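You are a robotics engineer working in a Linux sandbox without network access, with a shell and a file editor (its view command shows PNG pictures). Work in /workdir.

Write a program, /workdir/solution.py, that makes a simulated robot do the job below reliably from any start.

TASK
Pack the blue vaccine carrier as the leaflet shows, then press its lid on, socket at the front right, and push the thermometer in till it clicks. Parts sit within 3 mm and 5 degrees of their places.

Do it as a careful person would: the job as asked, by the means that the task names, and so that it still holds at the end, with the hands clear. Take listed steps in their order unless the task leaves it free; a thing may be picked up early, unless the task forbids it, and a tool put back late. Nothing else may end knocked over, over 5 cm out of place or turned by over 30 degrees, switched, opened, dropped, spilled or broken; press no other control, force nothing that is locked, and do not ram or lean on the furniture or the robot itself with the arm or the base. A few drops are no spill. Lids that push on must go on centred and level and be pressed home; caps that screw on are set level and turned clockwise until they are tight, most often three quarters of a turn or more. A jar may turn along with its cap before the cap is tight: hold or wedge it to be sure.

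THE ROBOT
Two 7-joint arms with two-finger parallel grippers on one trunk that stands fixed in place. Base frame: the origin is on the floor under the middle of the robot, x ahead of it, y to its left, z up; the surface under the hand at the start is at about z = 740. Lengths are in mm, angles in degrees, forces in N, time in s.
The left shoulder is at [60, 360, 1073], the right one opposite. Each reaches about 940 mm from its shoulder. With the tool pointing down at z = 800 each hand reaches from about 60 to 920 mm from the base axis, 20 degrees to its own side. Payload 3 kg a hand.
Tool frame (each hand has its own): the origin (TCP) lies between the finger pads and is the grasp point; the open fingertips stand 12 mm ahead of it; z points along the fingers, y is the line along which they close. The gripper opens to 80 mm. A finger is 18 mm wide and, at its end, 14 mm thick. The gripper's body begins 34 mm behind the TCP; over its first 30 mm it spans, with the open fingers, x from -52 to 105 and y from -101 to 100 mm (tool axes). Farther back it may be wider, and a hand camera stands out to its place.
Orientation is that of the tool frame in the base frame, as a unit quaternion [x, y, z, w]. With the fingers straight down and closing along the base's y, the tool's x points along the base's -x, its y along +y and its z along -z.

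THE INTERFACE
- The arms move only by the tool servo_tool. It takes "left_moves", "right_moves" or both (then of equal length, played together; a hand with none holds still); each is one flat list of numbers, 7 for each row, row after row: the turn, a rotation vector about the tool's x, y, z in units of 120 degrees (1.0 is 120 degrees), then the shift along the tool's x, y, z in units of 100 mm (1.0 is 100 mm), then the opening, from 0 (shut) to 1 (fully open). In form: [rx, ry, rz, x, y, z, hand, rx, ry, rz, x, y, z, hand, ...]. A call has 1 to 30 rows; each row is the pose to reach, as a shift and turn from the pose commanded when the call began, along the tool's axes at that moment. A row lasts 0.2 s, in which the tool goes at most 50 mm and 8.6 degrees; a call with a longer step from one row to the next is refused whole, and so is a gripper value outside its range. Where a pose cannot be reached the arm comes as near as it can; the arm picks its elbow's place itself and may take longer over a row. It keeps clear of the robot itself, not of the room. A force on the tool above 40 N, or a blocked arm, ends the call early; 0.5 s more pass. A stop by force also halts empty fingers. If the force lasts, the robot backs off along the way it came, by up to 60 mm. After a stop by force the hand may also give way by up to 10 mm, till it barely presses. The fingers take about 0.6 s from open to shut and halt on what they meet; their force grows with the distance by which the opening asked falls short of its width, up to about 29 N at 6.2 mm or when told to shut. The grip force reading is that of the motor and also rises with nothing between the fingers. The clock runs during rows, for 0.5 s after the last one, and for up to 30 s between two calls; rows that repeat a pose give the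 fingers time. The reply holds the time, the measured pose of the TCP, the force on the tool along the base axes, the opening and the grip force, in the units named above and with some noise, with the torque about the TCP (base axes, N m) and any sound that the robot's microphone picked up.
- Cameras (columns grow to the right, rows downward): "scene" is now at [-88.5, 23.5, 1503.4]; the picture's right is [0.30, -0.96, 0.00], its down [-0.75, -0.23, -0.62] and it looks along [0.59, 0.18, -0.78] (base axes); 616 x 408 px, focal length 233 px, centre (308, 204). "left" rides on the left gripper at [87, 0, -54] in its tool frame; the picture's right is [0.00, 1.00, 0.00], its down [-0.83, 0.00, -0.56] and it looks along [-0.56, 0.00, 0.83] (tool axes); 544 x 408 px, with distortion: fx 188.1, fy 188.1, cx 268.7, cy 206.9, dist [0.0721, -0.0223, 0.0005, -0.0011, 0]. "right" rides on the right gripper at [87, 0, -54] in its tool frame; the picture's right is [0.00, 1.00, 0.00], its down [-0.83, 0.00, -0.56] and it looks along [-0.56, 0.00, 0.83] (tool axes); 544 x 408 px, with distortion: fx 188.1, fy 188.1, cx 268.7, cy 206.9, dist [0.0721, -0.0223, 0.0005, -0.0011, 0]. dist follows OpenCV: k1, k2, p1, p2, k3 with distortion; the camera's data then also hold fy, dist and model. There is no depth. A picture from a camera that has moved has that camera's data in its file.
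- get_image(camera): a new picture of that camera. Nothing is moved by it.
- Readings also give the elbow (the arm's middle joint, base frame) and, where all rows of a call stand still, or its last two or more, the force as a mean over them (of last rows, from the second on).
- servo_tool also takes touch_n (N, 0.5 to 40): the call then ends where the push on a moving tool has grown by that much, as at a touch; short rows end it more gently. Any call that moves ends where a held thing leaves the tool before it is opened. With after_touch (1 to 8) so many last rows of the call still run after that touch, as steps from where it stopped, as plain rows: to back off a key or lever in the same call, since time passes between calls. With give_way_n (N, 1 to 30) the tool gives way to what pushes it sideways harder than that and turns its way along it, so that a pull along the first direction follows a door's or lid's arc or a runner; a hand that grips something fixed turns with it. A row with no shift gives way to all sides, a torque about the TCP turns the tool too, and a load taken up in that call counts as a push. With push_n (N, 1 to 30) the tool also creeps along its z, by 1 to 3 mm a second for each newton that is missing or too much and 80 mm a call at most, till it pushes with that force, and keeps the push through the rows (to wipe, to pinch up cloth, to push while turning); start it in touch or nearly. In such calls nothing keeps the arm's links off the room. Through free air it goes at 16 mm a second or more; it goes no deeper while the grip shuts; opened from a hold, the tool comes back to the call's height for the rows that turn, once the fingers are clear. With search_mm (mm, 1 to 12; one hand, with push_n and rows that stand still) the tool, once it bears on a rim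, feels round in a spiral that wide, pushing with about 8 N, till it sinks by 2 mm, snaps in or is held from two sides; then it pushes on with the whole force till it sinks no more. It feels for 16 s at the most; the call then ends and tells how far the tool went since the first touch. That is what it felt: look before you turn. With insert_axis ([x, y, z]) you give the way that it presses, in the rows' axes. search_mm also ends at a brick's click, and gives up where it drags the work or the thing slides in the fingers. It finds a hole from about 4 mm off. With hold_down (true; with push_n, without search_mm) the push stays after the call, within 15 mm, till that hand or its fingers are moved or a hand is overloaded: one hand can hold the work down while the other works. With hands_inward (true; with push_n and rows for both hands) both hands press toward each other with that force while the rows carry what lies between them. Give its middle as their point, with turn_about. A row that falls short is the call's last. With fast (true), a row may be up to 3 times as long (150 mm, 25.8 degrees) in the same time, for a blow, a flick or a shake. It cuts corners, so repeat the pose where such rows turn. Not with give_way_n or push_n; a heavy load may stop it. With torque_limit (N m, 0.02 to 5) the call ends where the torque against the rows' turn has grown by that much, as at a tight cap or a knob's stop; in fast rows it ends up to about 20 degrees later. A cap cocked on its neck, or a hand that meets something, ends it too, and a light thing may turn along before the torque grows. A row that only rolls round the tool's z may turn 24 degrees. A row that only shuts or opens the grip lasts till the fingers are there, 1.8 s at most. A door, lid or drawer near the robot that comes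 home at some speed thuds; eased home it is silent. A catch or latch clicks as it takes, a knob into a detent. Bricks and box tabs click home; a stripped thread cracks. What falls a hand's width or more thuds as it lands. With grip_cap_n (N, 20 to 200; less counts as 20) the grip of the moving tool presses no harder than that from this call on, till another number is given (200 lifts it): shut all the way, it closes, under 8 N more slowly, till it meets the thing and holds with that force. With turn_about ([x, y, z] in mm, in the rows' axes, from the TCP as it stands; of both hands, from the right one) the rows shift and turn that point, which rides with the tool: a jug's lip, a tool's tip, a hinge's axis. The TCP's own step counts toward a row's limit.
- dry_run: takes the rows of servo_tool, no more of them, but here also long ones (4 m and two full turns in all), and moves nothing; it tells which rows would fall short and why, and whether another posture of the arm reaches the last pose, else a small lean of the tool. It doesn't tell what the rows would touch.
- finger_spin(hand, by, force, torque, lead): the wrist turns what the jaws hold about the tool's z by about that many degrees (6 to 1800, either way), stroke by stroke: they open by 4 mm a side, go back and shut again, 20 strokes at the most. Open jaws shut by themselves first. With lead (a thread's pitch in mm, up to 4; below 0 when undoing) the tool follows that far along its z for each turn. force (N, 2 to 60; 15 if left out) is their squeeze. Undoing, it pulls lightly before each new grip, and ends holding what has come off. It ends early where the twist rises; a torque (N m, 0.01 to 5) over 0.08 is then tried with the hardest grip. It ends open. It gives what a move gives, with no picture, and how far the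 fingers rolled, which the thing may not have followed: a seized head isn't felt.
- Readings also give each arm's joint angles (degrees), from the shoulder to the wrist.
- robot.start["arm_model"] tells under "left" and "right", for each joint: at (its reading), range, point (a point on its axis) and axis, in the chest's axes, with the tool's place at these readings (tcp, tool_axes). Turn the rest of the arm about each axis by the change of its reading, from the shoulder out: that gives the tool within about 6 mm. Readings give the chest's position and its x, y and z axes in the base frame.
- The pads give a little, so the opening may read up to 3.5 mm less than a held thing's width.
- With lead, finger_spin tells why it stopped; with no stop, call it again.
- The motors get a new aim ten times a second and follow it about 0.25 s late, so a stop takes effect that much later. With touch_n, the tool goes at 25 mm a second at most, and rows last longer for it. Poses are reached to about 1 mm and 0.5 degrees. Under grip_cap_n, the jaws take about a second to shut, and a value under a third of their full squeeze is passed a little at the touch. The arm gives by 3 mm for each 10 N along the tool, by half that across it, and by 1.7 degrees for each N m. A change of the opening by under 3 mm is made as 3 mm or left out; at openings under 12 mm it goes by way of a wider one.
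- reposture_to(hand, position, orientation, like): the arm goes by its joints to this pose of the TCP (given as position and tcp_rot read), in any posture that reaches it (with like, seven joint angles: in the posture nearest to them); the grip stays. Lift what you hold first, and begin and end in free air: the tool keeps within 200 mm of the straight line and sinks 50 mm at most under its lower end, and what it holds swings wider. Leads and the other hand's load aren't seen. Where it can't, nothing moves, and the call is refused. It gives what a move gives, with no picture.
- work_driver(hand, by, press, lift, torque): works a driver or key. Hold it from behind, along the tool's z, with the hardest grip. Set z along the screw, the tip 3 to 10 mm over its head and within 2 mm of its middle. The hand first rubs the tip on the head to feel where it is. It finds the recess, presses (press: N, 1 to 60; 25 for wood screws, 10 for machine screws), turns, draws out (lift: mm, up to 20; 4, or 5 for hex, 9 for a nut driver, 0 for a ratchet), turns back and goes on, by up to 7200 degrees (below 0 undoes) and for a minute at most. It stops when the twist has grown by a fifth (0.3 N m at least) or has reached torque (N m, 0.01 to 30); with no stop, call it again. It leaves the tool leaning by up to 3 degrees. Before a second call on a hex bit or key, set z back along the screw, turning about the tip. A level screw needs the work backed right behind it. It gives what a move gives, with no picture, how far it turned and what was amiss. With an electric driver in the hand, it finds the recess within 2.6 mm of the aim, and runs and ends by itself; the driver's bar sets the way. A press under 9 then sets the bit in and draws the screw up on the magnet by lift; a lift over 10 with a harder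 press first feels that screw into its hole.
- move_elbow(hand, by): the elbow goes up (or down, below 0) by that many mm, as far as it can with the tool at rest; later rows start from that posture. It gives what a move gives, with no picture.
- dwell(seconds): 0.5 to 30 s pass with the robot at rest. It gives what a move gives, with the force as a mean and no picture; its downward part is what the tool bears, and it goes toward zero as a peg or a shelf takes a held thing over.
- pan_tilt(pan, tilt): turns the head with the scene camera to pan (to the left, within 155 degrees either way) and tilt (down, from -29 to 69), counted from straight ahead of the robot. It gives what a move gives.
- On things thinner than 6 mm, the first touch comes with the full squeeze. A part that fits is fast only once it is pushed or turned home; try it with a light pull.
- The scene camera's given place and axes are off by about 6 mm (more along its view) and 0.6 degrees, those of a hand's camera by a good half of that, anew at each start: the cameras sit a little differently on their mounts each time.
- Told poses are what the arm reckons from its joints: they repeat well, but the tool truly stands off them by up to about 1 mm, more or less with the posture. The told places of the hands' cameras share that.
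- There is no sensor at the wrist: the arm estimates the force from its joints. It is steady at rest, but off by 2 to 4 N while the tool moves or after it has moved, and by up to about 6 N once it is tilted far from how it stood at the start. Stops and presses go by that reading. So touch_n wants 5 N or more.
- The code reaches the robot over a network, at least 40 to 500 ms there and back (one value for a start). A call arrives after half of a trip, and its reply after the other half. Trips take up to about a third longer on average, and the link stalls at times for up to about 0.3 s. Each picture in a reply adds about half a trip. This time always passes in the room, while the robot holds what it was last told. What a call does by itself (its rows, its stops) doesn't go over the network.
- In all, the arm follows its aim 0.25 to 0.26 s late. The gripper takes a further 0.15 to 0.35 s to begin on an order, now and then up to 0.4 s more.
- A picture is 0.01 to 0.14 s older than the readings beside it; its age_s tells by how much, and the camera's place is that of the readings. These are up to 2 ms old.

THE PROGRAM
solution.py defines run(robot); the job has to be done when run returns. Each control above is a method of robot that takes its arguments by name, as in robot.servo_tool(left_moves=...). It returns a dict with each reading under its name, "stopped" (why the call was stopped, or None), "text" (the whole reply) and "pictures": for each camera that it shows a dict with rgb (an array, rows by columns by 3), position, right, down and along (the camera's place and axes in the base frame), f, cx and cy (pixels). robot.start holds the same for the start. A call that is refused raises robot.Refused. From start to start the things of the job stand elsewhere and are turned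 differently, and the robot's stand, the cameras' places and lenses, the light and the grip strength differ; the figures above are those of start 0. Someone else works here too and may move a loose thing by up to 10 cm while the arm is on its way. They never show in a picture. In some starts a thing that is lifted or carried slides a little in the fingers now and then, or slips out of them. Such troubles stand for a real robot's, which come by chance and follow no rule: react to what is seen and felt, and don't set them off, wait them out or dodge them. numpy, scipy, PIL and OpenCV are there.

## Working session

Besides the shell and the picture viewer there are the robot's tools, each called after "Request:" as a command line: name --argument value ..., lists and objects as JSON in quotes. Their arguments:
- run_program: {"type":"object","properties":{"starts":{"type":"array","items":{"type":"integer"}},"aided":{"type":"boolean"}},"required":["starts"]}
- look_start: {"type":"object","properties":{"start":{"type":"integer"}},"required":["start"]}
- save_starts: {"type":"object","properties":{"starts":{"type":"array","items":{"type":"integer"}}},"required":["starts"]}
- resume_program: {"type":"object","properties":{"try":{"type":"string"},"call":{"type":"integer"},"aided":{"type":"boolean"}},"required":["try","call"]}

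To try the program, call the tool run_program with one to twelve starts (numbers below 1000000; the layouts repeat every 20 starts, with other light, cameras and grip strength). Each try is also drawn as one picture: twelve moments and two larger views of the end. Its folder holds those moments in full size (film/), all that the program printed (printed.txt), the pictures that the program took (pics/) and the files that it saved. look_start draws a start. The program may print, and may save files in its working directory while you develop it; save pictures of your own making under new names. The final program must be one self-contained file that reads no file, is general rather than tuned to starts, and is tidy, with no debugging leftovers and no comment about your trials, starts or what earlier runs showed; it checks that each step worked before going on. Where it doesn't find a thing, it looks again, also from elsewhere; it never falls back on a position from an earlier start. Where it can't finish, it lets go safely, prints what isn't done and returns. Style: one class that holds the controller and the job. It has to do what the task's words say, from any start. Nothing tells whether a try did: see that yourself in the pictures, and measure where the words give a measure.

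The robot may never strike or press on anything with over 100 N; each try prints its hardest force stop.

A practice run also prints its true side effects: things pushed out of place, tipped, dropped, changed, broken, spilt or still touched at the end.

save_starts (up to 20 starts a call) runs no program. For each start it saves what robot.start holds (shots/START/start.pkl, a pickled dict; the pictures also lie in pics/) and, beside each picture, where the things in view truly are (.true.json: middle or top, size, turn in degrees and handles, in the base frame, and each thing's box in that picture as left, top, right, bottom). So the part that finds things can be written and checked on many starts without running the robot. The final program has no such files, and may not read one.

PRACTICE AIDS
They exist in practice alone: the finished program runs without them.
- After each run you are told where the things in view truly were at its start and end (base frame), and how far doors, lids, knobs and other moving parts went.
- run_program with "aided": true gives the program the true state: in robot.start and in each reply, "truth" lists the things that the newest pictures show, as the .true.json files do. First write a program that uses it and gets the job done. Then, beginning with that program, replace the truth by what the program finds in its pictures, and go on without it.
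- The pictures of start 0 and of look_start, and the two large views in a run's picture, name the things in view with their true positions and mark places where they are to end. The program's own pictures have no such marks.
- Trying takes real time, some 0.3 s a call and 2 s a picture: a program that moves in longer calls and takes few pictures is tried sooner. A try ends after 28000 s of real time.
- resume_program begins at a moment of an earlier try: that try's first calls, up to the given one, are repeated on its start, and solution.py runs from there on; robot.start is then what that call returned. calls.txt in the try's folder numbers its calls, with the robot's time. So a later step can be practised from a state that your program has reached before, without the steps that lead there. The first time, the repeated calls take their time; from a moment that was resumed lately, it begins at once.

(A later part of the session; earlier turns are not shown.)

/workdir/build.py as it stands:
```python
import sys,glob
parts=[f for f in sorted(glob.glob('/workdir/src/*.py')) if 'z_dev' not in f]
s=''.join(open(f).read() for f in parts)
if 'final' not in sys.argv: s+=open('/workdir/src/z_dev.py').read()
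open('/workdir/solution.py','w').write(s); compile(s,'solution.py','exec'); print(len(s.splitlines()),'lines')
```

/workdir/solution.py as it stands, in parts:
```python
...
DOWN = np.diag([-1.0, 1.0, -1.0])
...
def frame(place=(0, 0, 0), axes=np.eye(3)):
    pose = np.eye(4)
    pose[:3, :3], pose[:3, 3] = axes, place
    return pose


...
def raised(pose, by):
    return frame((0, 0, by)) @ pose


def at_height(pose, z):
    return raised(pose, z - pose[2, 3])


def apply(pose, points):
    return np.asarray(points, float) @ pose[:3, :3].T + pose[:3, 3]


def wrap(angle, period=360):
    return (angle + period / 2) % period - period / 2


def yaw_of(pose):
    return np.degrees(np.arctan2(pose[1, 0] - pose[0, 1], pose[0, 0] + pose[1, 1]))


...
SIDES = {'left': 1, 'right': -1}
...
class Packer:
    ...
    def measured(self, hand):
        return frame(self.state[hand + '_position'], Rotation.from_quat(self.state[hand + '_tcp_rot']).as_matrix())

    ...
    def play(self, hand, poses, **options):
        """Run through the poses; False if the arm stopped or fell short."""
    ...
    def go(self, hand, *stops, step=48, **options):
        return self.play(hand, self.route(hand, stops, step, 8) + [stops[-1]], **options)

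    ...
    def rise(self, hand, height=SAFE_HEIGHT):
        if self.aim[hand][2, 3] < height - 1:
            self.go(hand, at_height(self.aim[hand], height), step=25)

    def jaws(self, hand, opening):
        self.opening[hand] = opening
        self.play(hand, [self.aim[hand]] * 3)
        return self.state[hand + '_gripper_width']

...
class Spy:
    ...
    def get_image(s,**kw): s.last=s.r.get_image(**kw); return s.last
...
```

```bash
cd /workdir && cat > exp.py <<'EOF'
# python3 exp.py body.py : solution.py = sources + a small experiment
import sys,glob
s=''.join(open(f).read() for f in sorted(glob.glob('/workdir/src/*.py')) if 'z_dev' not in f)
s+='''
np.set_printoptions(precision=1,suppress=True,linewidth=200)
class X(Packer):
    def __init__(s,robot):
        s.robot,s.state=robot,robot.start; s.aim={h:s.measured(h) for h in SIDES}; s.opening={'left':80.,'right':80.}
        s.shoulder={'left':np.array([60,360,1073.]),'right':np.array([60,-360,1073.])}
    def tell(s,hand,word,*names):
        st=s.state; r=s.robot.get_image(camera=hand)
        print(word,np.array(st[hand+'_position']),'F',st[hand+'_force'],st.get('heard'),(st['stopped'] or '')[:50],[(t['centre'],t['tilt']) for t in r.get('truth',[]) if t['name'] in names])
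'''+open(sys.argv[1]).read()
open('/workdir/solution.py','w').write(s)
EOF
cat > e1.py <<'EOF'
def run(robot):
    x=X(robot); h='right'; x.opening[h]=0; x.tell(h,'start','foam pad')
    put=at_height(x.aim[h],876.2)
    for shift in (-4,4,0):
        there=put@frame((shift,0,0))
        x.go(h,at_height(there,x.aim[h][2,3]+3),step=2); x.tell(h,f'shifted {shift}','foam pad')
        x.go(h,there,step=4,touch_n=7); x.tell(h,'down','foam pad')
    x.jaws(h,34); x.tell(h,'open','foam pad'); x.rise(h,930); x.tell(h,'up','foam pad')
EOF
python3 exp.py e1.py
```

```text
(no output)
```

Request:
resume_program --try "011_start18" --call 249 --aided true

```text
start 18: the program ran to its end; ended at 494 s after 17 calls; force stops 0; side effects: none; picture: runs/012_start18/film.png
truly, at the start (base frame, mm): insulated carrier middle [448.0, 271.0, 808.0], turned -83.0 degrees; ice pack middle [320.0, 633.0, 787.0], turned -87.0 degrees; ice pack middle [328.0, 494.0, 787.0], turned -87.0 degrees; ice pack middle [411.0, 445.0, 787.0], turned -6.0 degrees; ice pack middle [552.0, 458.0, 787.0], turned 3.0 degrees; vial rack middle [364.0, 50.0, 785.0], turned -87.0 degrees; vaccine vial middle [423.0, -76.0, 771.0], turned -164.0 degrees; vaccine vial middle [325.0, -100.0, 771.0], turned -105.0 degrees; vaccine vial middle [365.0, -62.0, 771.0], turned -80.0 degrees; vaccine vial middle [478.0, -113.0, 771.0], turned 102.0 degrees; foam pad middle [523.0, 23.0, 760.0], turned -87.0 degrees; carrier lid middle [489.0, 604.0, 776.0], turned -87.0 degrees; dial thermometer middle [528.0, -117.0, 758.0], turned 179.0 degrees; ice pack tray middle [446.0, 565.0, 746.0], turned -87.0 degrees; vial tray middle [464.0, -30.0, 750.0], turned -87.0 degrees
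truly, at the end (base frame, mm): insulated carrier middle [447.0, 269.0, 808.0], turned -83.0 degrees; ice pack middle [383.0, 262.0, 803.0], turned -83.0 degrees; ice pack middle [456.0, 204.0, 803.0], turned 6.0 degrees; ice pack middle [441.0, 335.0, 803.0], turned 7.0 degrees; vial rack middle [448.0, 269.0, 801.0], turned -84.0 degrees; vaccine vial middle [476.0, 247.0, 792.0], turned 109.0 degrees; foam pad middle [445.0, 291.0, 873.0], turned -83.0 degrees; carrier lid middle [489.0, 604.0, 776.0], turned -87.0 degrees; dial thermometer middle [528.0, -117.0, 758.0], turned 179.0 degrees; ice pack tray middle [446.0, 565.0, 746.0], turned -87.0 degrees; vial tray middle [464.0, -30.0, 750.0], turned -87.0 degrees; vaccine carrier leaflet middle [859.0, 137.0, 873.0], turned -89.0 degrees
start [447.4 270.7 886.5] F [1.2, -1.1, -0.5] None stopped in row 9 (right hand): the force on the to [([449.0, 271.0, 875.0], 9)]
shifted -4 [450.2 272.2 890.4] F [-3.9, -2.3, 1.9] None  [([452.0, 272.0, 879.0], 9)]
down [450.6 272.8 889. ] F [-1.4, 0.9, 0.9] None stopped in row 4 (right hand): the force on the to [([453.0, 273.0, 878.0], 11)]
shifted 4 [445.3 269.  891.5] F [1.3, -0.3, 1.0] None  [([447.0, 269.0, 880.0], 10)]
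down [445.6 269.4 884.2] F [1.9, -0.5, -0.5] None stopped in row 6 (right hand): the force on the to [([447.0, 269.0, 873.0], 8)]
shifted 0 [446.  270.6 887.5] F [-0.9, -0.6, -0.9] None  [([448.0, 271.0, 876.0], 10)]
down [446.  270.1 887.4] F [-0.2, -0.4, -0.5] None stopped in row 3 (right hand): the force on the to [([448.0, 271.0, 876.0], 11)]
open [444.2 276.2 893.3] F [-1.9, 10.5, 7.5] None  [([445.0, 286.0, 873.0], 21)]
up [446.8 270.3 923.7] F [1.2, -1.7, -1.3] None  [([445.0, 291.0, 873.0], 19)]
```

```bash
cd /workdir && ls runs/012_start18/pics | grep png; python3 - <<'EOF'
import cv2,glob,numpy as np
fs=sorted(glob.glob('runs/012_start18/pics/*right*.png')); fs=[fs[i] for i in (0,2,4,-3,-2,-1)]
ims=[np.ascontiguousarray((255*(cv2.imread(f)/255.)**0.7).astype(np.uint8)[::-1,::-1]) for f in fs]
for i,f in zip(ims,fs): cv2.putText(i,f[-14:],(5,18),0,0.6,(0,255,255),2)
cv2.imwrite('pics/m.png',np.vstack([np.hstack(ims[:3]),np.hstack(ims[3:])]))
EOF
```

```text
293_right.png
295_right.png
297_right.png
299_right.png
301_right.png
303_right.png
305_right.png
308_right.png
310_right.png
```

View /workdir/pics/m.png

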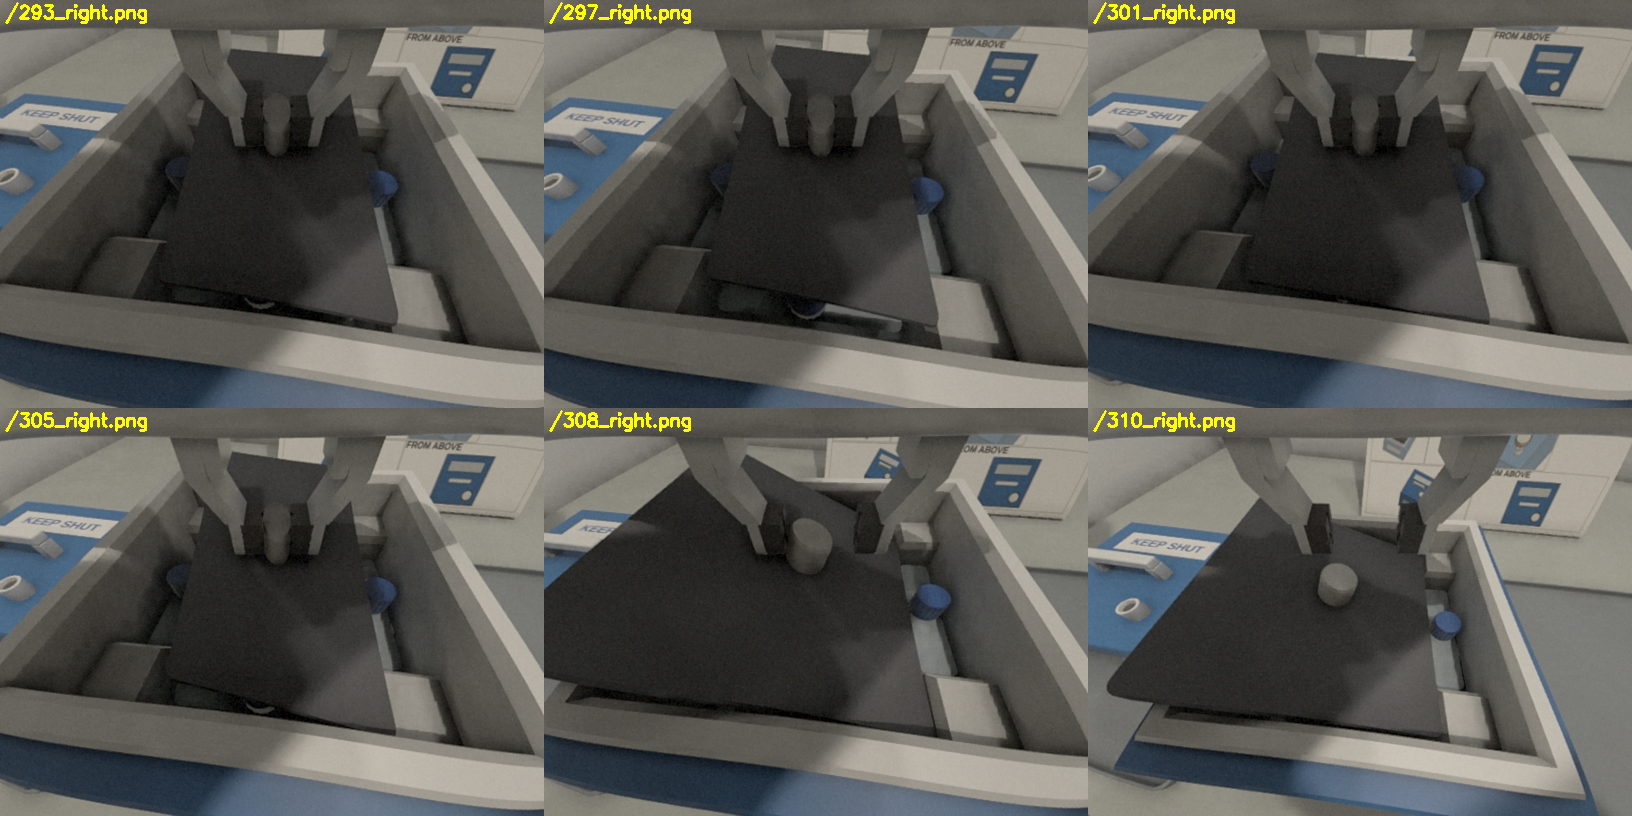

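```bash
cd /workdir; grep -h -i -A6 "foam" runs/007_start5/printed.txt | cut -c1-170 | head -40; cat > e2.py <<'EOF'
def run(robot):
    x=X(robot); h='right'; x.opening[h]=50
    def foam():
        r=robot.get_image(camera=h); t=[t for t in r['truth'] if t['name']=='foam pad'][0]; m=x.measured(h)
        return f"w {x.state[h+'_gripper_width']} grip {x.state[h+'_gripper_force']} theta {wrap(t['yaw']-yaw_of(m@frame(axes=DOWN)),90):.1f} in tool {apply(inv(m),t['centre'])} tilt {t['tilt']} size {t['size']} {x.state['stopped']}"
    home=x.aim[h].copy()
    for w in (21,19,17,0):
        x.jaws(h,w); x.play(h,[x.aim[h]]*3); print(w,'shut',foam())
        x.go(h,raised(home,60),step=12); print('  up',foam())
        x.go(h,raised(home,60)@frame((40,0,0)),raised(home,60),step=20); print('  moved',foam())
        x.go(h,home,step=8,touch_n=7); x.jaws(h,50); x.go(h,home)
EOF
python3 exp.py e2.py
```

```text
PLAN foam right cost 0.1 drop 0.0 yaw 5 0 pitch 0 [642.0, -183.0, 760.0]
[263] pre right [ 642.2 -183.1  841.7] w 79.7 F [0.2, 0.2, 2.3] j [ 22  29  -5 114   4  37   9]  []
[265] at right [ 641.8 -183.3  772.5] w 49.7 F [0.6, -0.5, 2.6] j [ 21  38  -4 113   5  30   8]  []
[268] shut right [ 641.8 -183.3  772.6] w 18.2 F [0.7, -0.4, 2.7] j [ 21  38  -4 113   5  30   8]  []
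[268] lifted right [ 641.9 -183.5  785.3] w 17.8 F [-0.1, 0.3, 0.5] j [ 21  36  -4 113   5  31   9] stopped in row 1 (right hand): the held thing left the tool; the comma
   inhand lift [-0.1  0.4 13.3] tilt 0 yaw -0.0
LOST stopped in row 1 (right hand): the held thing left the tool; the commanded pose is now the measured one None
[{'name': 'foam pad', 'centre': [641.0, -183.0, 760.0], 'size': [157.0, 157.0, 32.0], 'yaw': -85.0, 'tilt': 0, 'foot_top_z': [744.0, 776.0]}]
PLAN foam right cost 0.1 drop 0.0 yaw 5 0 pitch 0 [641.0, -183.0, 760.0]
[282] pre right [ 640.7 -182.6  842.1] w 79.9 F [-1.0, 0.2, 2.3] j [ 23  29  -6 115   5  36   8]  []
[285] at right [ 640.7 -183.4  772. ] w 49.9 F [1.4, -0.3, 0.8] j [ 22  38  -5 113   6  30   8]  []
[287] shut right [ 640.6 -183.5  772. ] w 18.5 F [1.3, -0.3, 0.8] j [ 22  38  -5 113   6  30   8]  []
[288] lifted right [ 641.2 -183.3  790.1] w 13.9 F [1.5, 1.5, -0.9] j [ 22  35  -5 114   6  31   8] stopped in row 2 (right hand): the held thing left the tool; the comma
   inhand lift [-0.7  0.2  0.1] tilt 0 yaw -0.0
LOST stopped in row 2 (right hand): the held thing left the tool; the commanded pose is now the measured one None
[{'name': 'foam pad', 'centre': [642.0, -183.0, 760.0], 'size': [157.0, 157.0, 32.0], 'yaw': -85.0, 'tilt': 0, 'foot_top_z': [744.0, 776.0]}]
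PLAN foam right cost 0.1 drop 0.0 yaw 5 0 pitch 0 [642.0, -183.0, 760.0]
[302] pre right [ 642.  -182.6  842.4] w 79.7 F [-0.1, -0.5, 0.5] j [ 25  29  -8 114   6  37   8]  []
[305] at right [ 642.1 -182.5  772.1] w 49.7 F [0.0, 0.3, 0.9] j [ 24  38  -6 112   8  30   7]  []
[307] shut right [ 642.  -182.5  772.1] w 18.2 F [-0.1, 0.2, 1.2] j [ 23  38  -6 112   8  30   7]  []
[308] lifted right [ 642.1 -182.6  779.5] w 28.1 F [-1.8, -0.7, -1.9] j [ 24  37  -6 113   8  30   7] stopped in row 1 (right hand): the held thing left the tool; the com
   inhand lift [0.2 0.6 7.5] tilt 0 yaw 0.1
LOST stopped in row 1 (right hand): the held thing left the tool; the commanded pose is now the measured one None
[{'name': 'foam pad', 'centre': [642.0, -182.0, 760.0], 'size': [157.0, 157.0, 32.0], 'yaw': -85.0, 'tilt': 0, 'foot_top_z': [744.0, 776.0]}]
PLAN lid left cost 0.8 drop 0.0 yaw -84 -90 pitch 0 [593.0, 403.0, 776.0]
[320] pre left [592.4 403.6 869.4] w 79.9 F [-1.5, -0.3, 0.8] j [ -6  16   2 131  -1  33 -88]  []
[323] at left [592.4 403.7 799.9] w 43.9 F [-1.1, 0.7, 1.0] j [ -6  26   1 130  -2  25 -87]  []
[325] shut left [592.3 403.8 800. ] w 15.8 F [-1.3, 0.6, 0.9] j [ -6  26   1 130  -2  25 -87]  []
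[327] lifted left [592.5 403.9 947.4] w 16.1 F [-0.8, 1.0, -1.7] j [ -7   7   2 129  -1  44 -88]  []
   inhand lift [ 0.1 -0.3  0.4] tilt 0 yaw -0.0
```

Request:
resume_program --try "011_start18" --call 242 --aided true

```text
start 18: the program ran to its end; ended at 523 s after 40 calls; force stops 0; side effects: none; picture: runs/013_start18/film.png
truly, at the start (base frame, mm): insulated carrier middle [448.0, 271.0, 808.0], turned -83.0 degrees; ice pack middle [320.0, 633.0, 787.0], turned -87.0 degrees; ice pack middle [328.0, 494.0, 787.0], turned -87.0 degrees; ice pack middle [411.0, 445.0, 787.0], turned -6.0 degrees; ice pack middle [552.0, 458.0, 787.0], turned 3.0 degrees; vial rack middle [364.0, 50.0, 785.0], turned -87.0 degrees; vaccine vial middle [423.0, -76.0, 771.0], turned -164.0 degrees; vaccine vial middle [325.0, -100.0, 771.0], turned -105.0 degrees; vaccine vial middle [365.0, -62.0, 771.0], turned -80.0 degrees; vaccine vial middle [478.0, -113.0, 771.0], turned 102.0 degrees; foam pad middle [523.0, 23.0, 760.0], turned -87.0 degrees; carrier lid middle [489.0, 604.0, 776.0], turned -87.0 degrees; dial thermometer middle [528.0, -117.0, 758.0], turned 179.0 degrees; ice pack tray middle [446.0, 565.0, 746.0], turned -87.0 degrees; vial tray middle [464.0, -30.0, 750.0], turned -87.0 degrees
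truly, at the end (base frame, mm): insulated carrier middle [448.0, 271.0, 808.0], turned -83.0 degrees; ice pack middle [513.0, 279.0, 803.0], turned 97.0 degrees; ice pack middle [457.0, 206.0, 803.0], turned 7.0 degrees; ice pack middle [441.0, 336.0, 803.0], turned 7.0 degrees; vial rack middle [448.0, 270.0, 801.0], turned -84.0 degrees; vaccine vial middle [471.0, 299.0, 792.0], turned -156.0 degrees; vaccine vial middle [476.0, 248.0, 792.0], turned 109.0 degrees; foam pad middle [523.0, 24.0, 760.0], turned -87.0 degrees; carrier lid middle [489.0, 604.0, 776.0], turned -87.0 degrees; dial thermometer middle [528.0, -117.0, 758.0], turned 179.0 degrees; vial tray middle [464.0, -30.0, 750.0], turned -87.0 degrees; ice pack tray middle [446.0, 565.0, 746.0], turned -87.0 degrees; vaccine carrier leaflet middle [859.0, 137.0, 873.0], turned -89.0 degrees
21 shut w 21.4 grip 2.0 theta -5.2 in tool [-1.  -0.8 11.9] tilt 0 size [157.0, 157.0, 32.0] None
  up w 21.4 grip 1.7 theta -5.2 in tool [-0.5 -0.5 19.1] tilt 0 size [157.0, 157.0, 32.0] None
  moved w 21.4 grip 1.0 theta -5.2 in tool [-0.7 -0.4 18.9] tilt 0 size [157.0, 157.0, 32.0] None
19 shut w 15.2 grip 26.6 theta -4.1 in tool [-0.9 -0.1 11.8] tilt 0 size [157.0, 157.0, 32.0] None
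  up w 19.6 grip 3.0 theta -4.2 in tool [-1.2 -0.2 12.1] tilt 0 size [157.0, 157.0, 32.0] None
  moved w 19.6 grip 2.6 theta -4.1 in tool [-1.2 -0.4 11.9] tilt 0 size [157.0, 157.0, 32.0] None
17 shut w 17.7 grip 5.4 theta -4.1 in tool [-1.1 -0.3 11.9] tilt 0 size [157.0, 157.0, 32.0] None
  up w 17.7 grip 5.2 theta -4.1 in tool [-0.6  0.  12.5] tilt 0 size [157.0, 157.0, 32.0] None
  moved w 17.7 grip 5.7 theta -4.2 in tool [-1.2 -0.9 12.2] tilt 0 size [157.0, 157.0, 32.0] None
0 shut w 12.4 grip 41.3 theta -5.2 in tool [-0.9 -0.1 12. ] tilt 0 size [157.0, 157.0, 32.0] None
  up w 12.7 grip 41.1 theta -6.2 in tool [-1.1 -0.9 11.7] tilt 0 size [157.0, 157.0, 32.0] None
  moved w 12.7 grip 41.5 theta -6.1 in tool [-1.2  0.1 12. ] tilt 0 size [157.0, 157.0, 32.0] None
```

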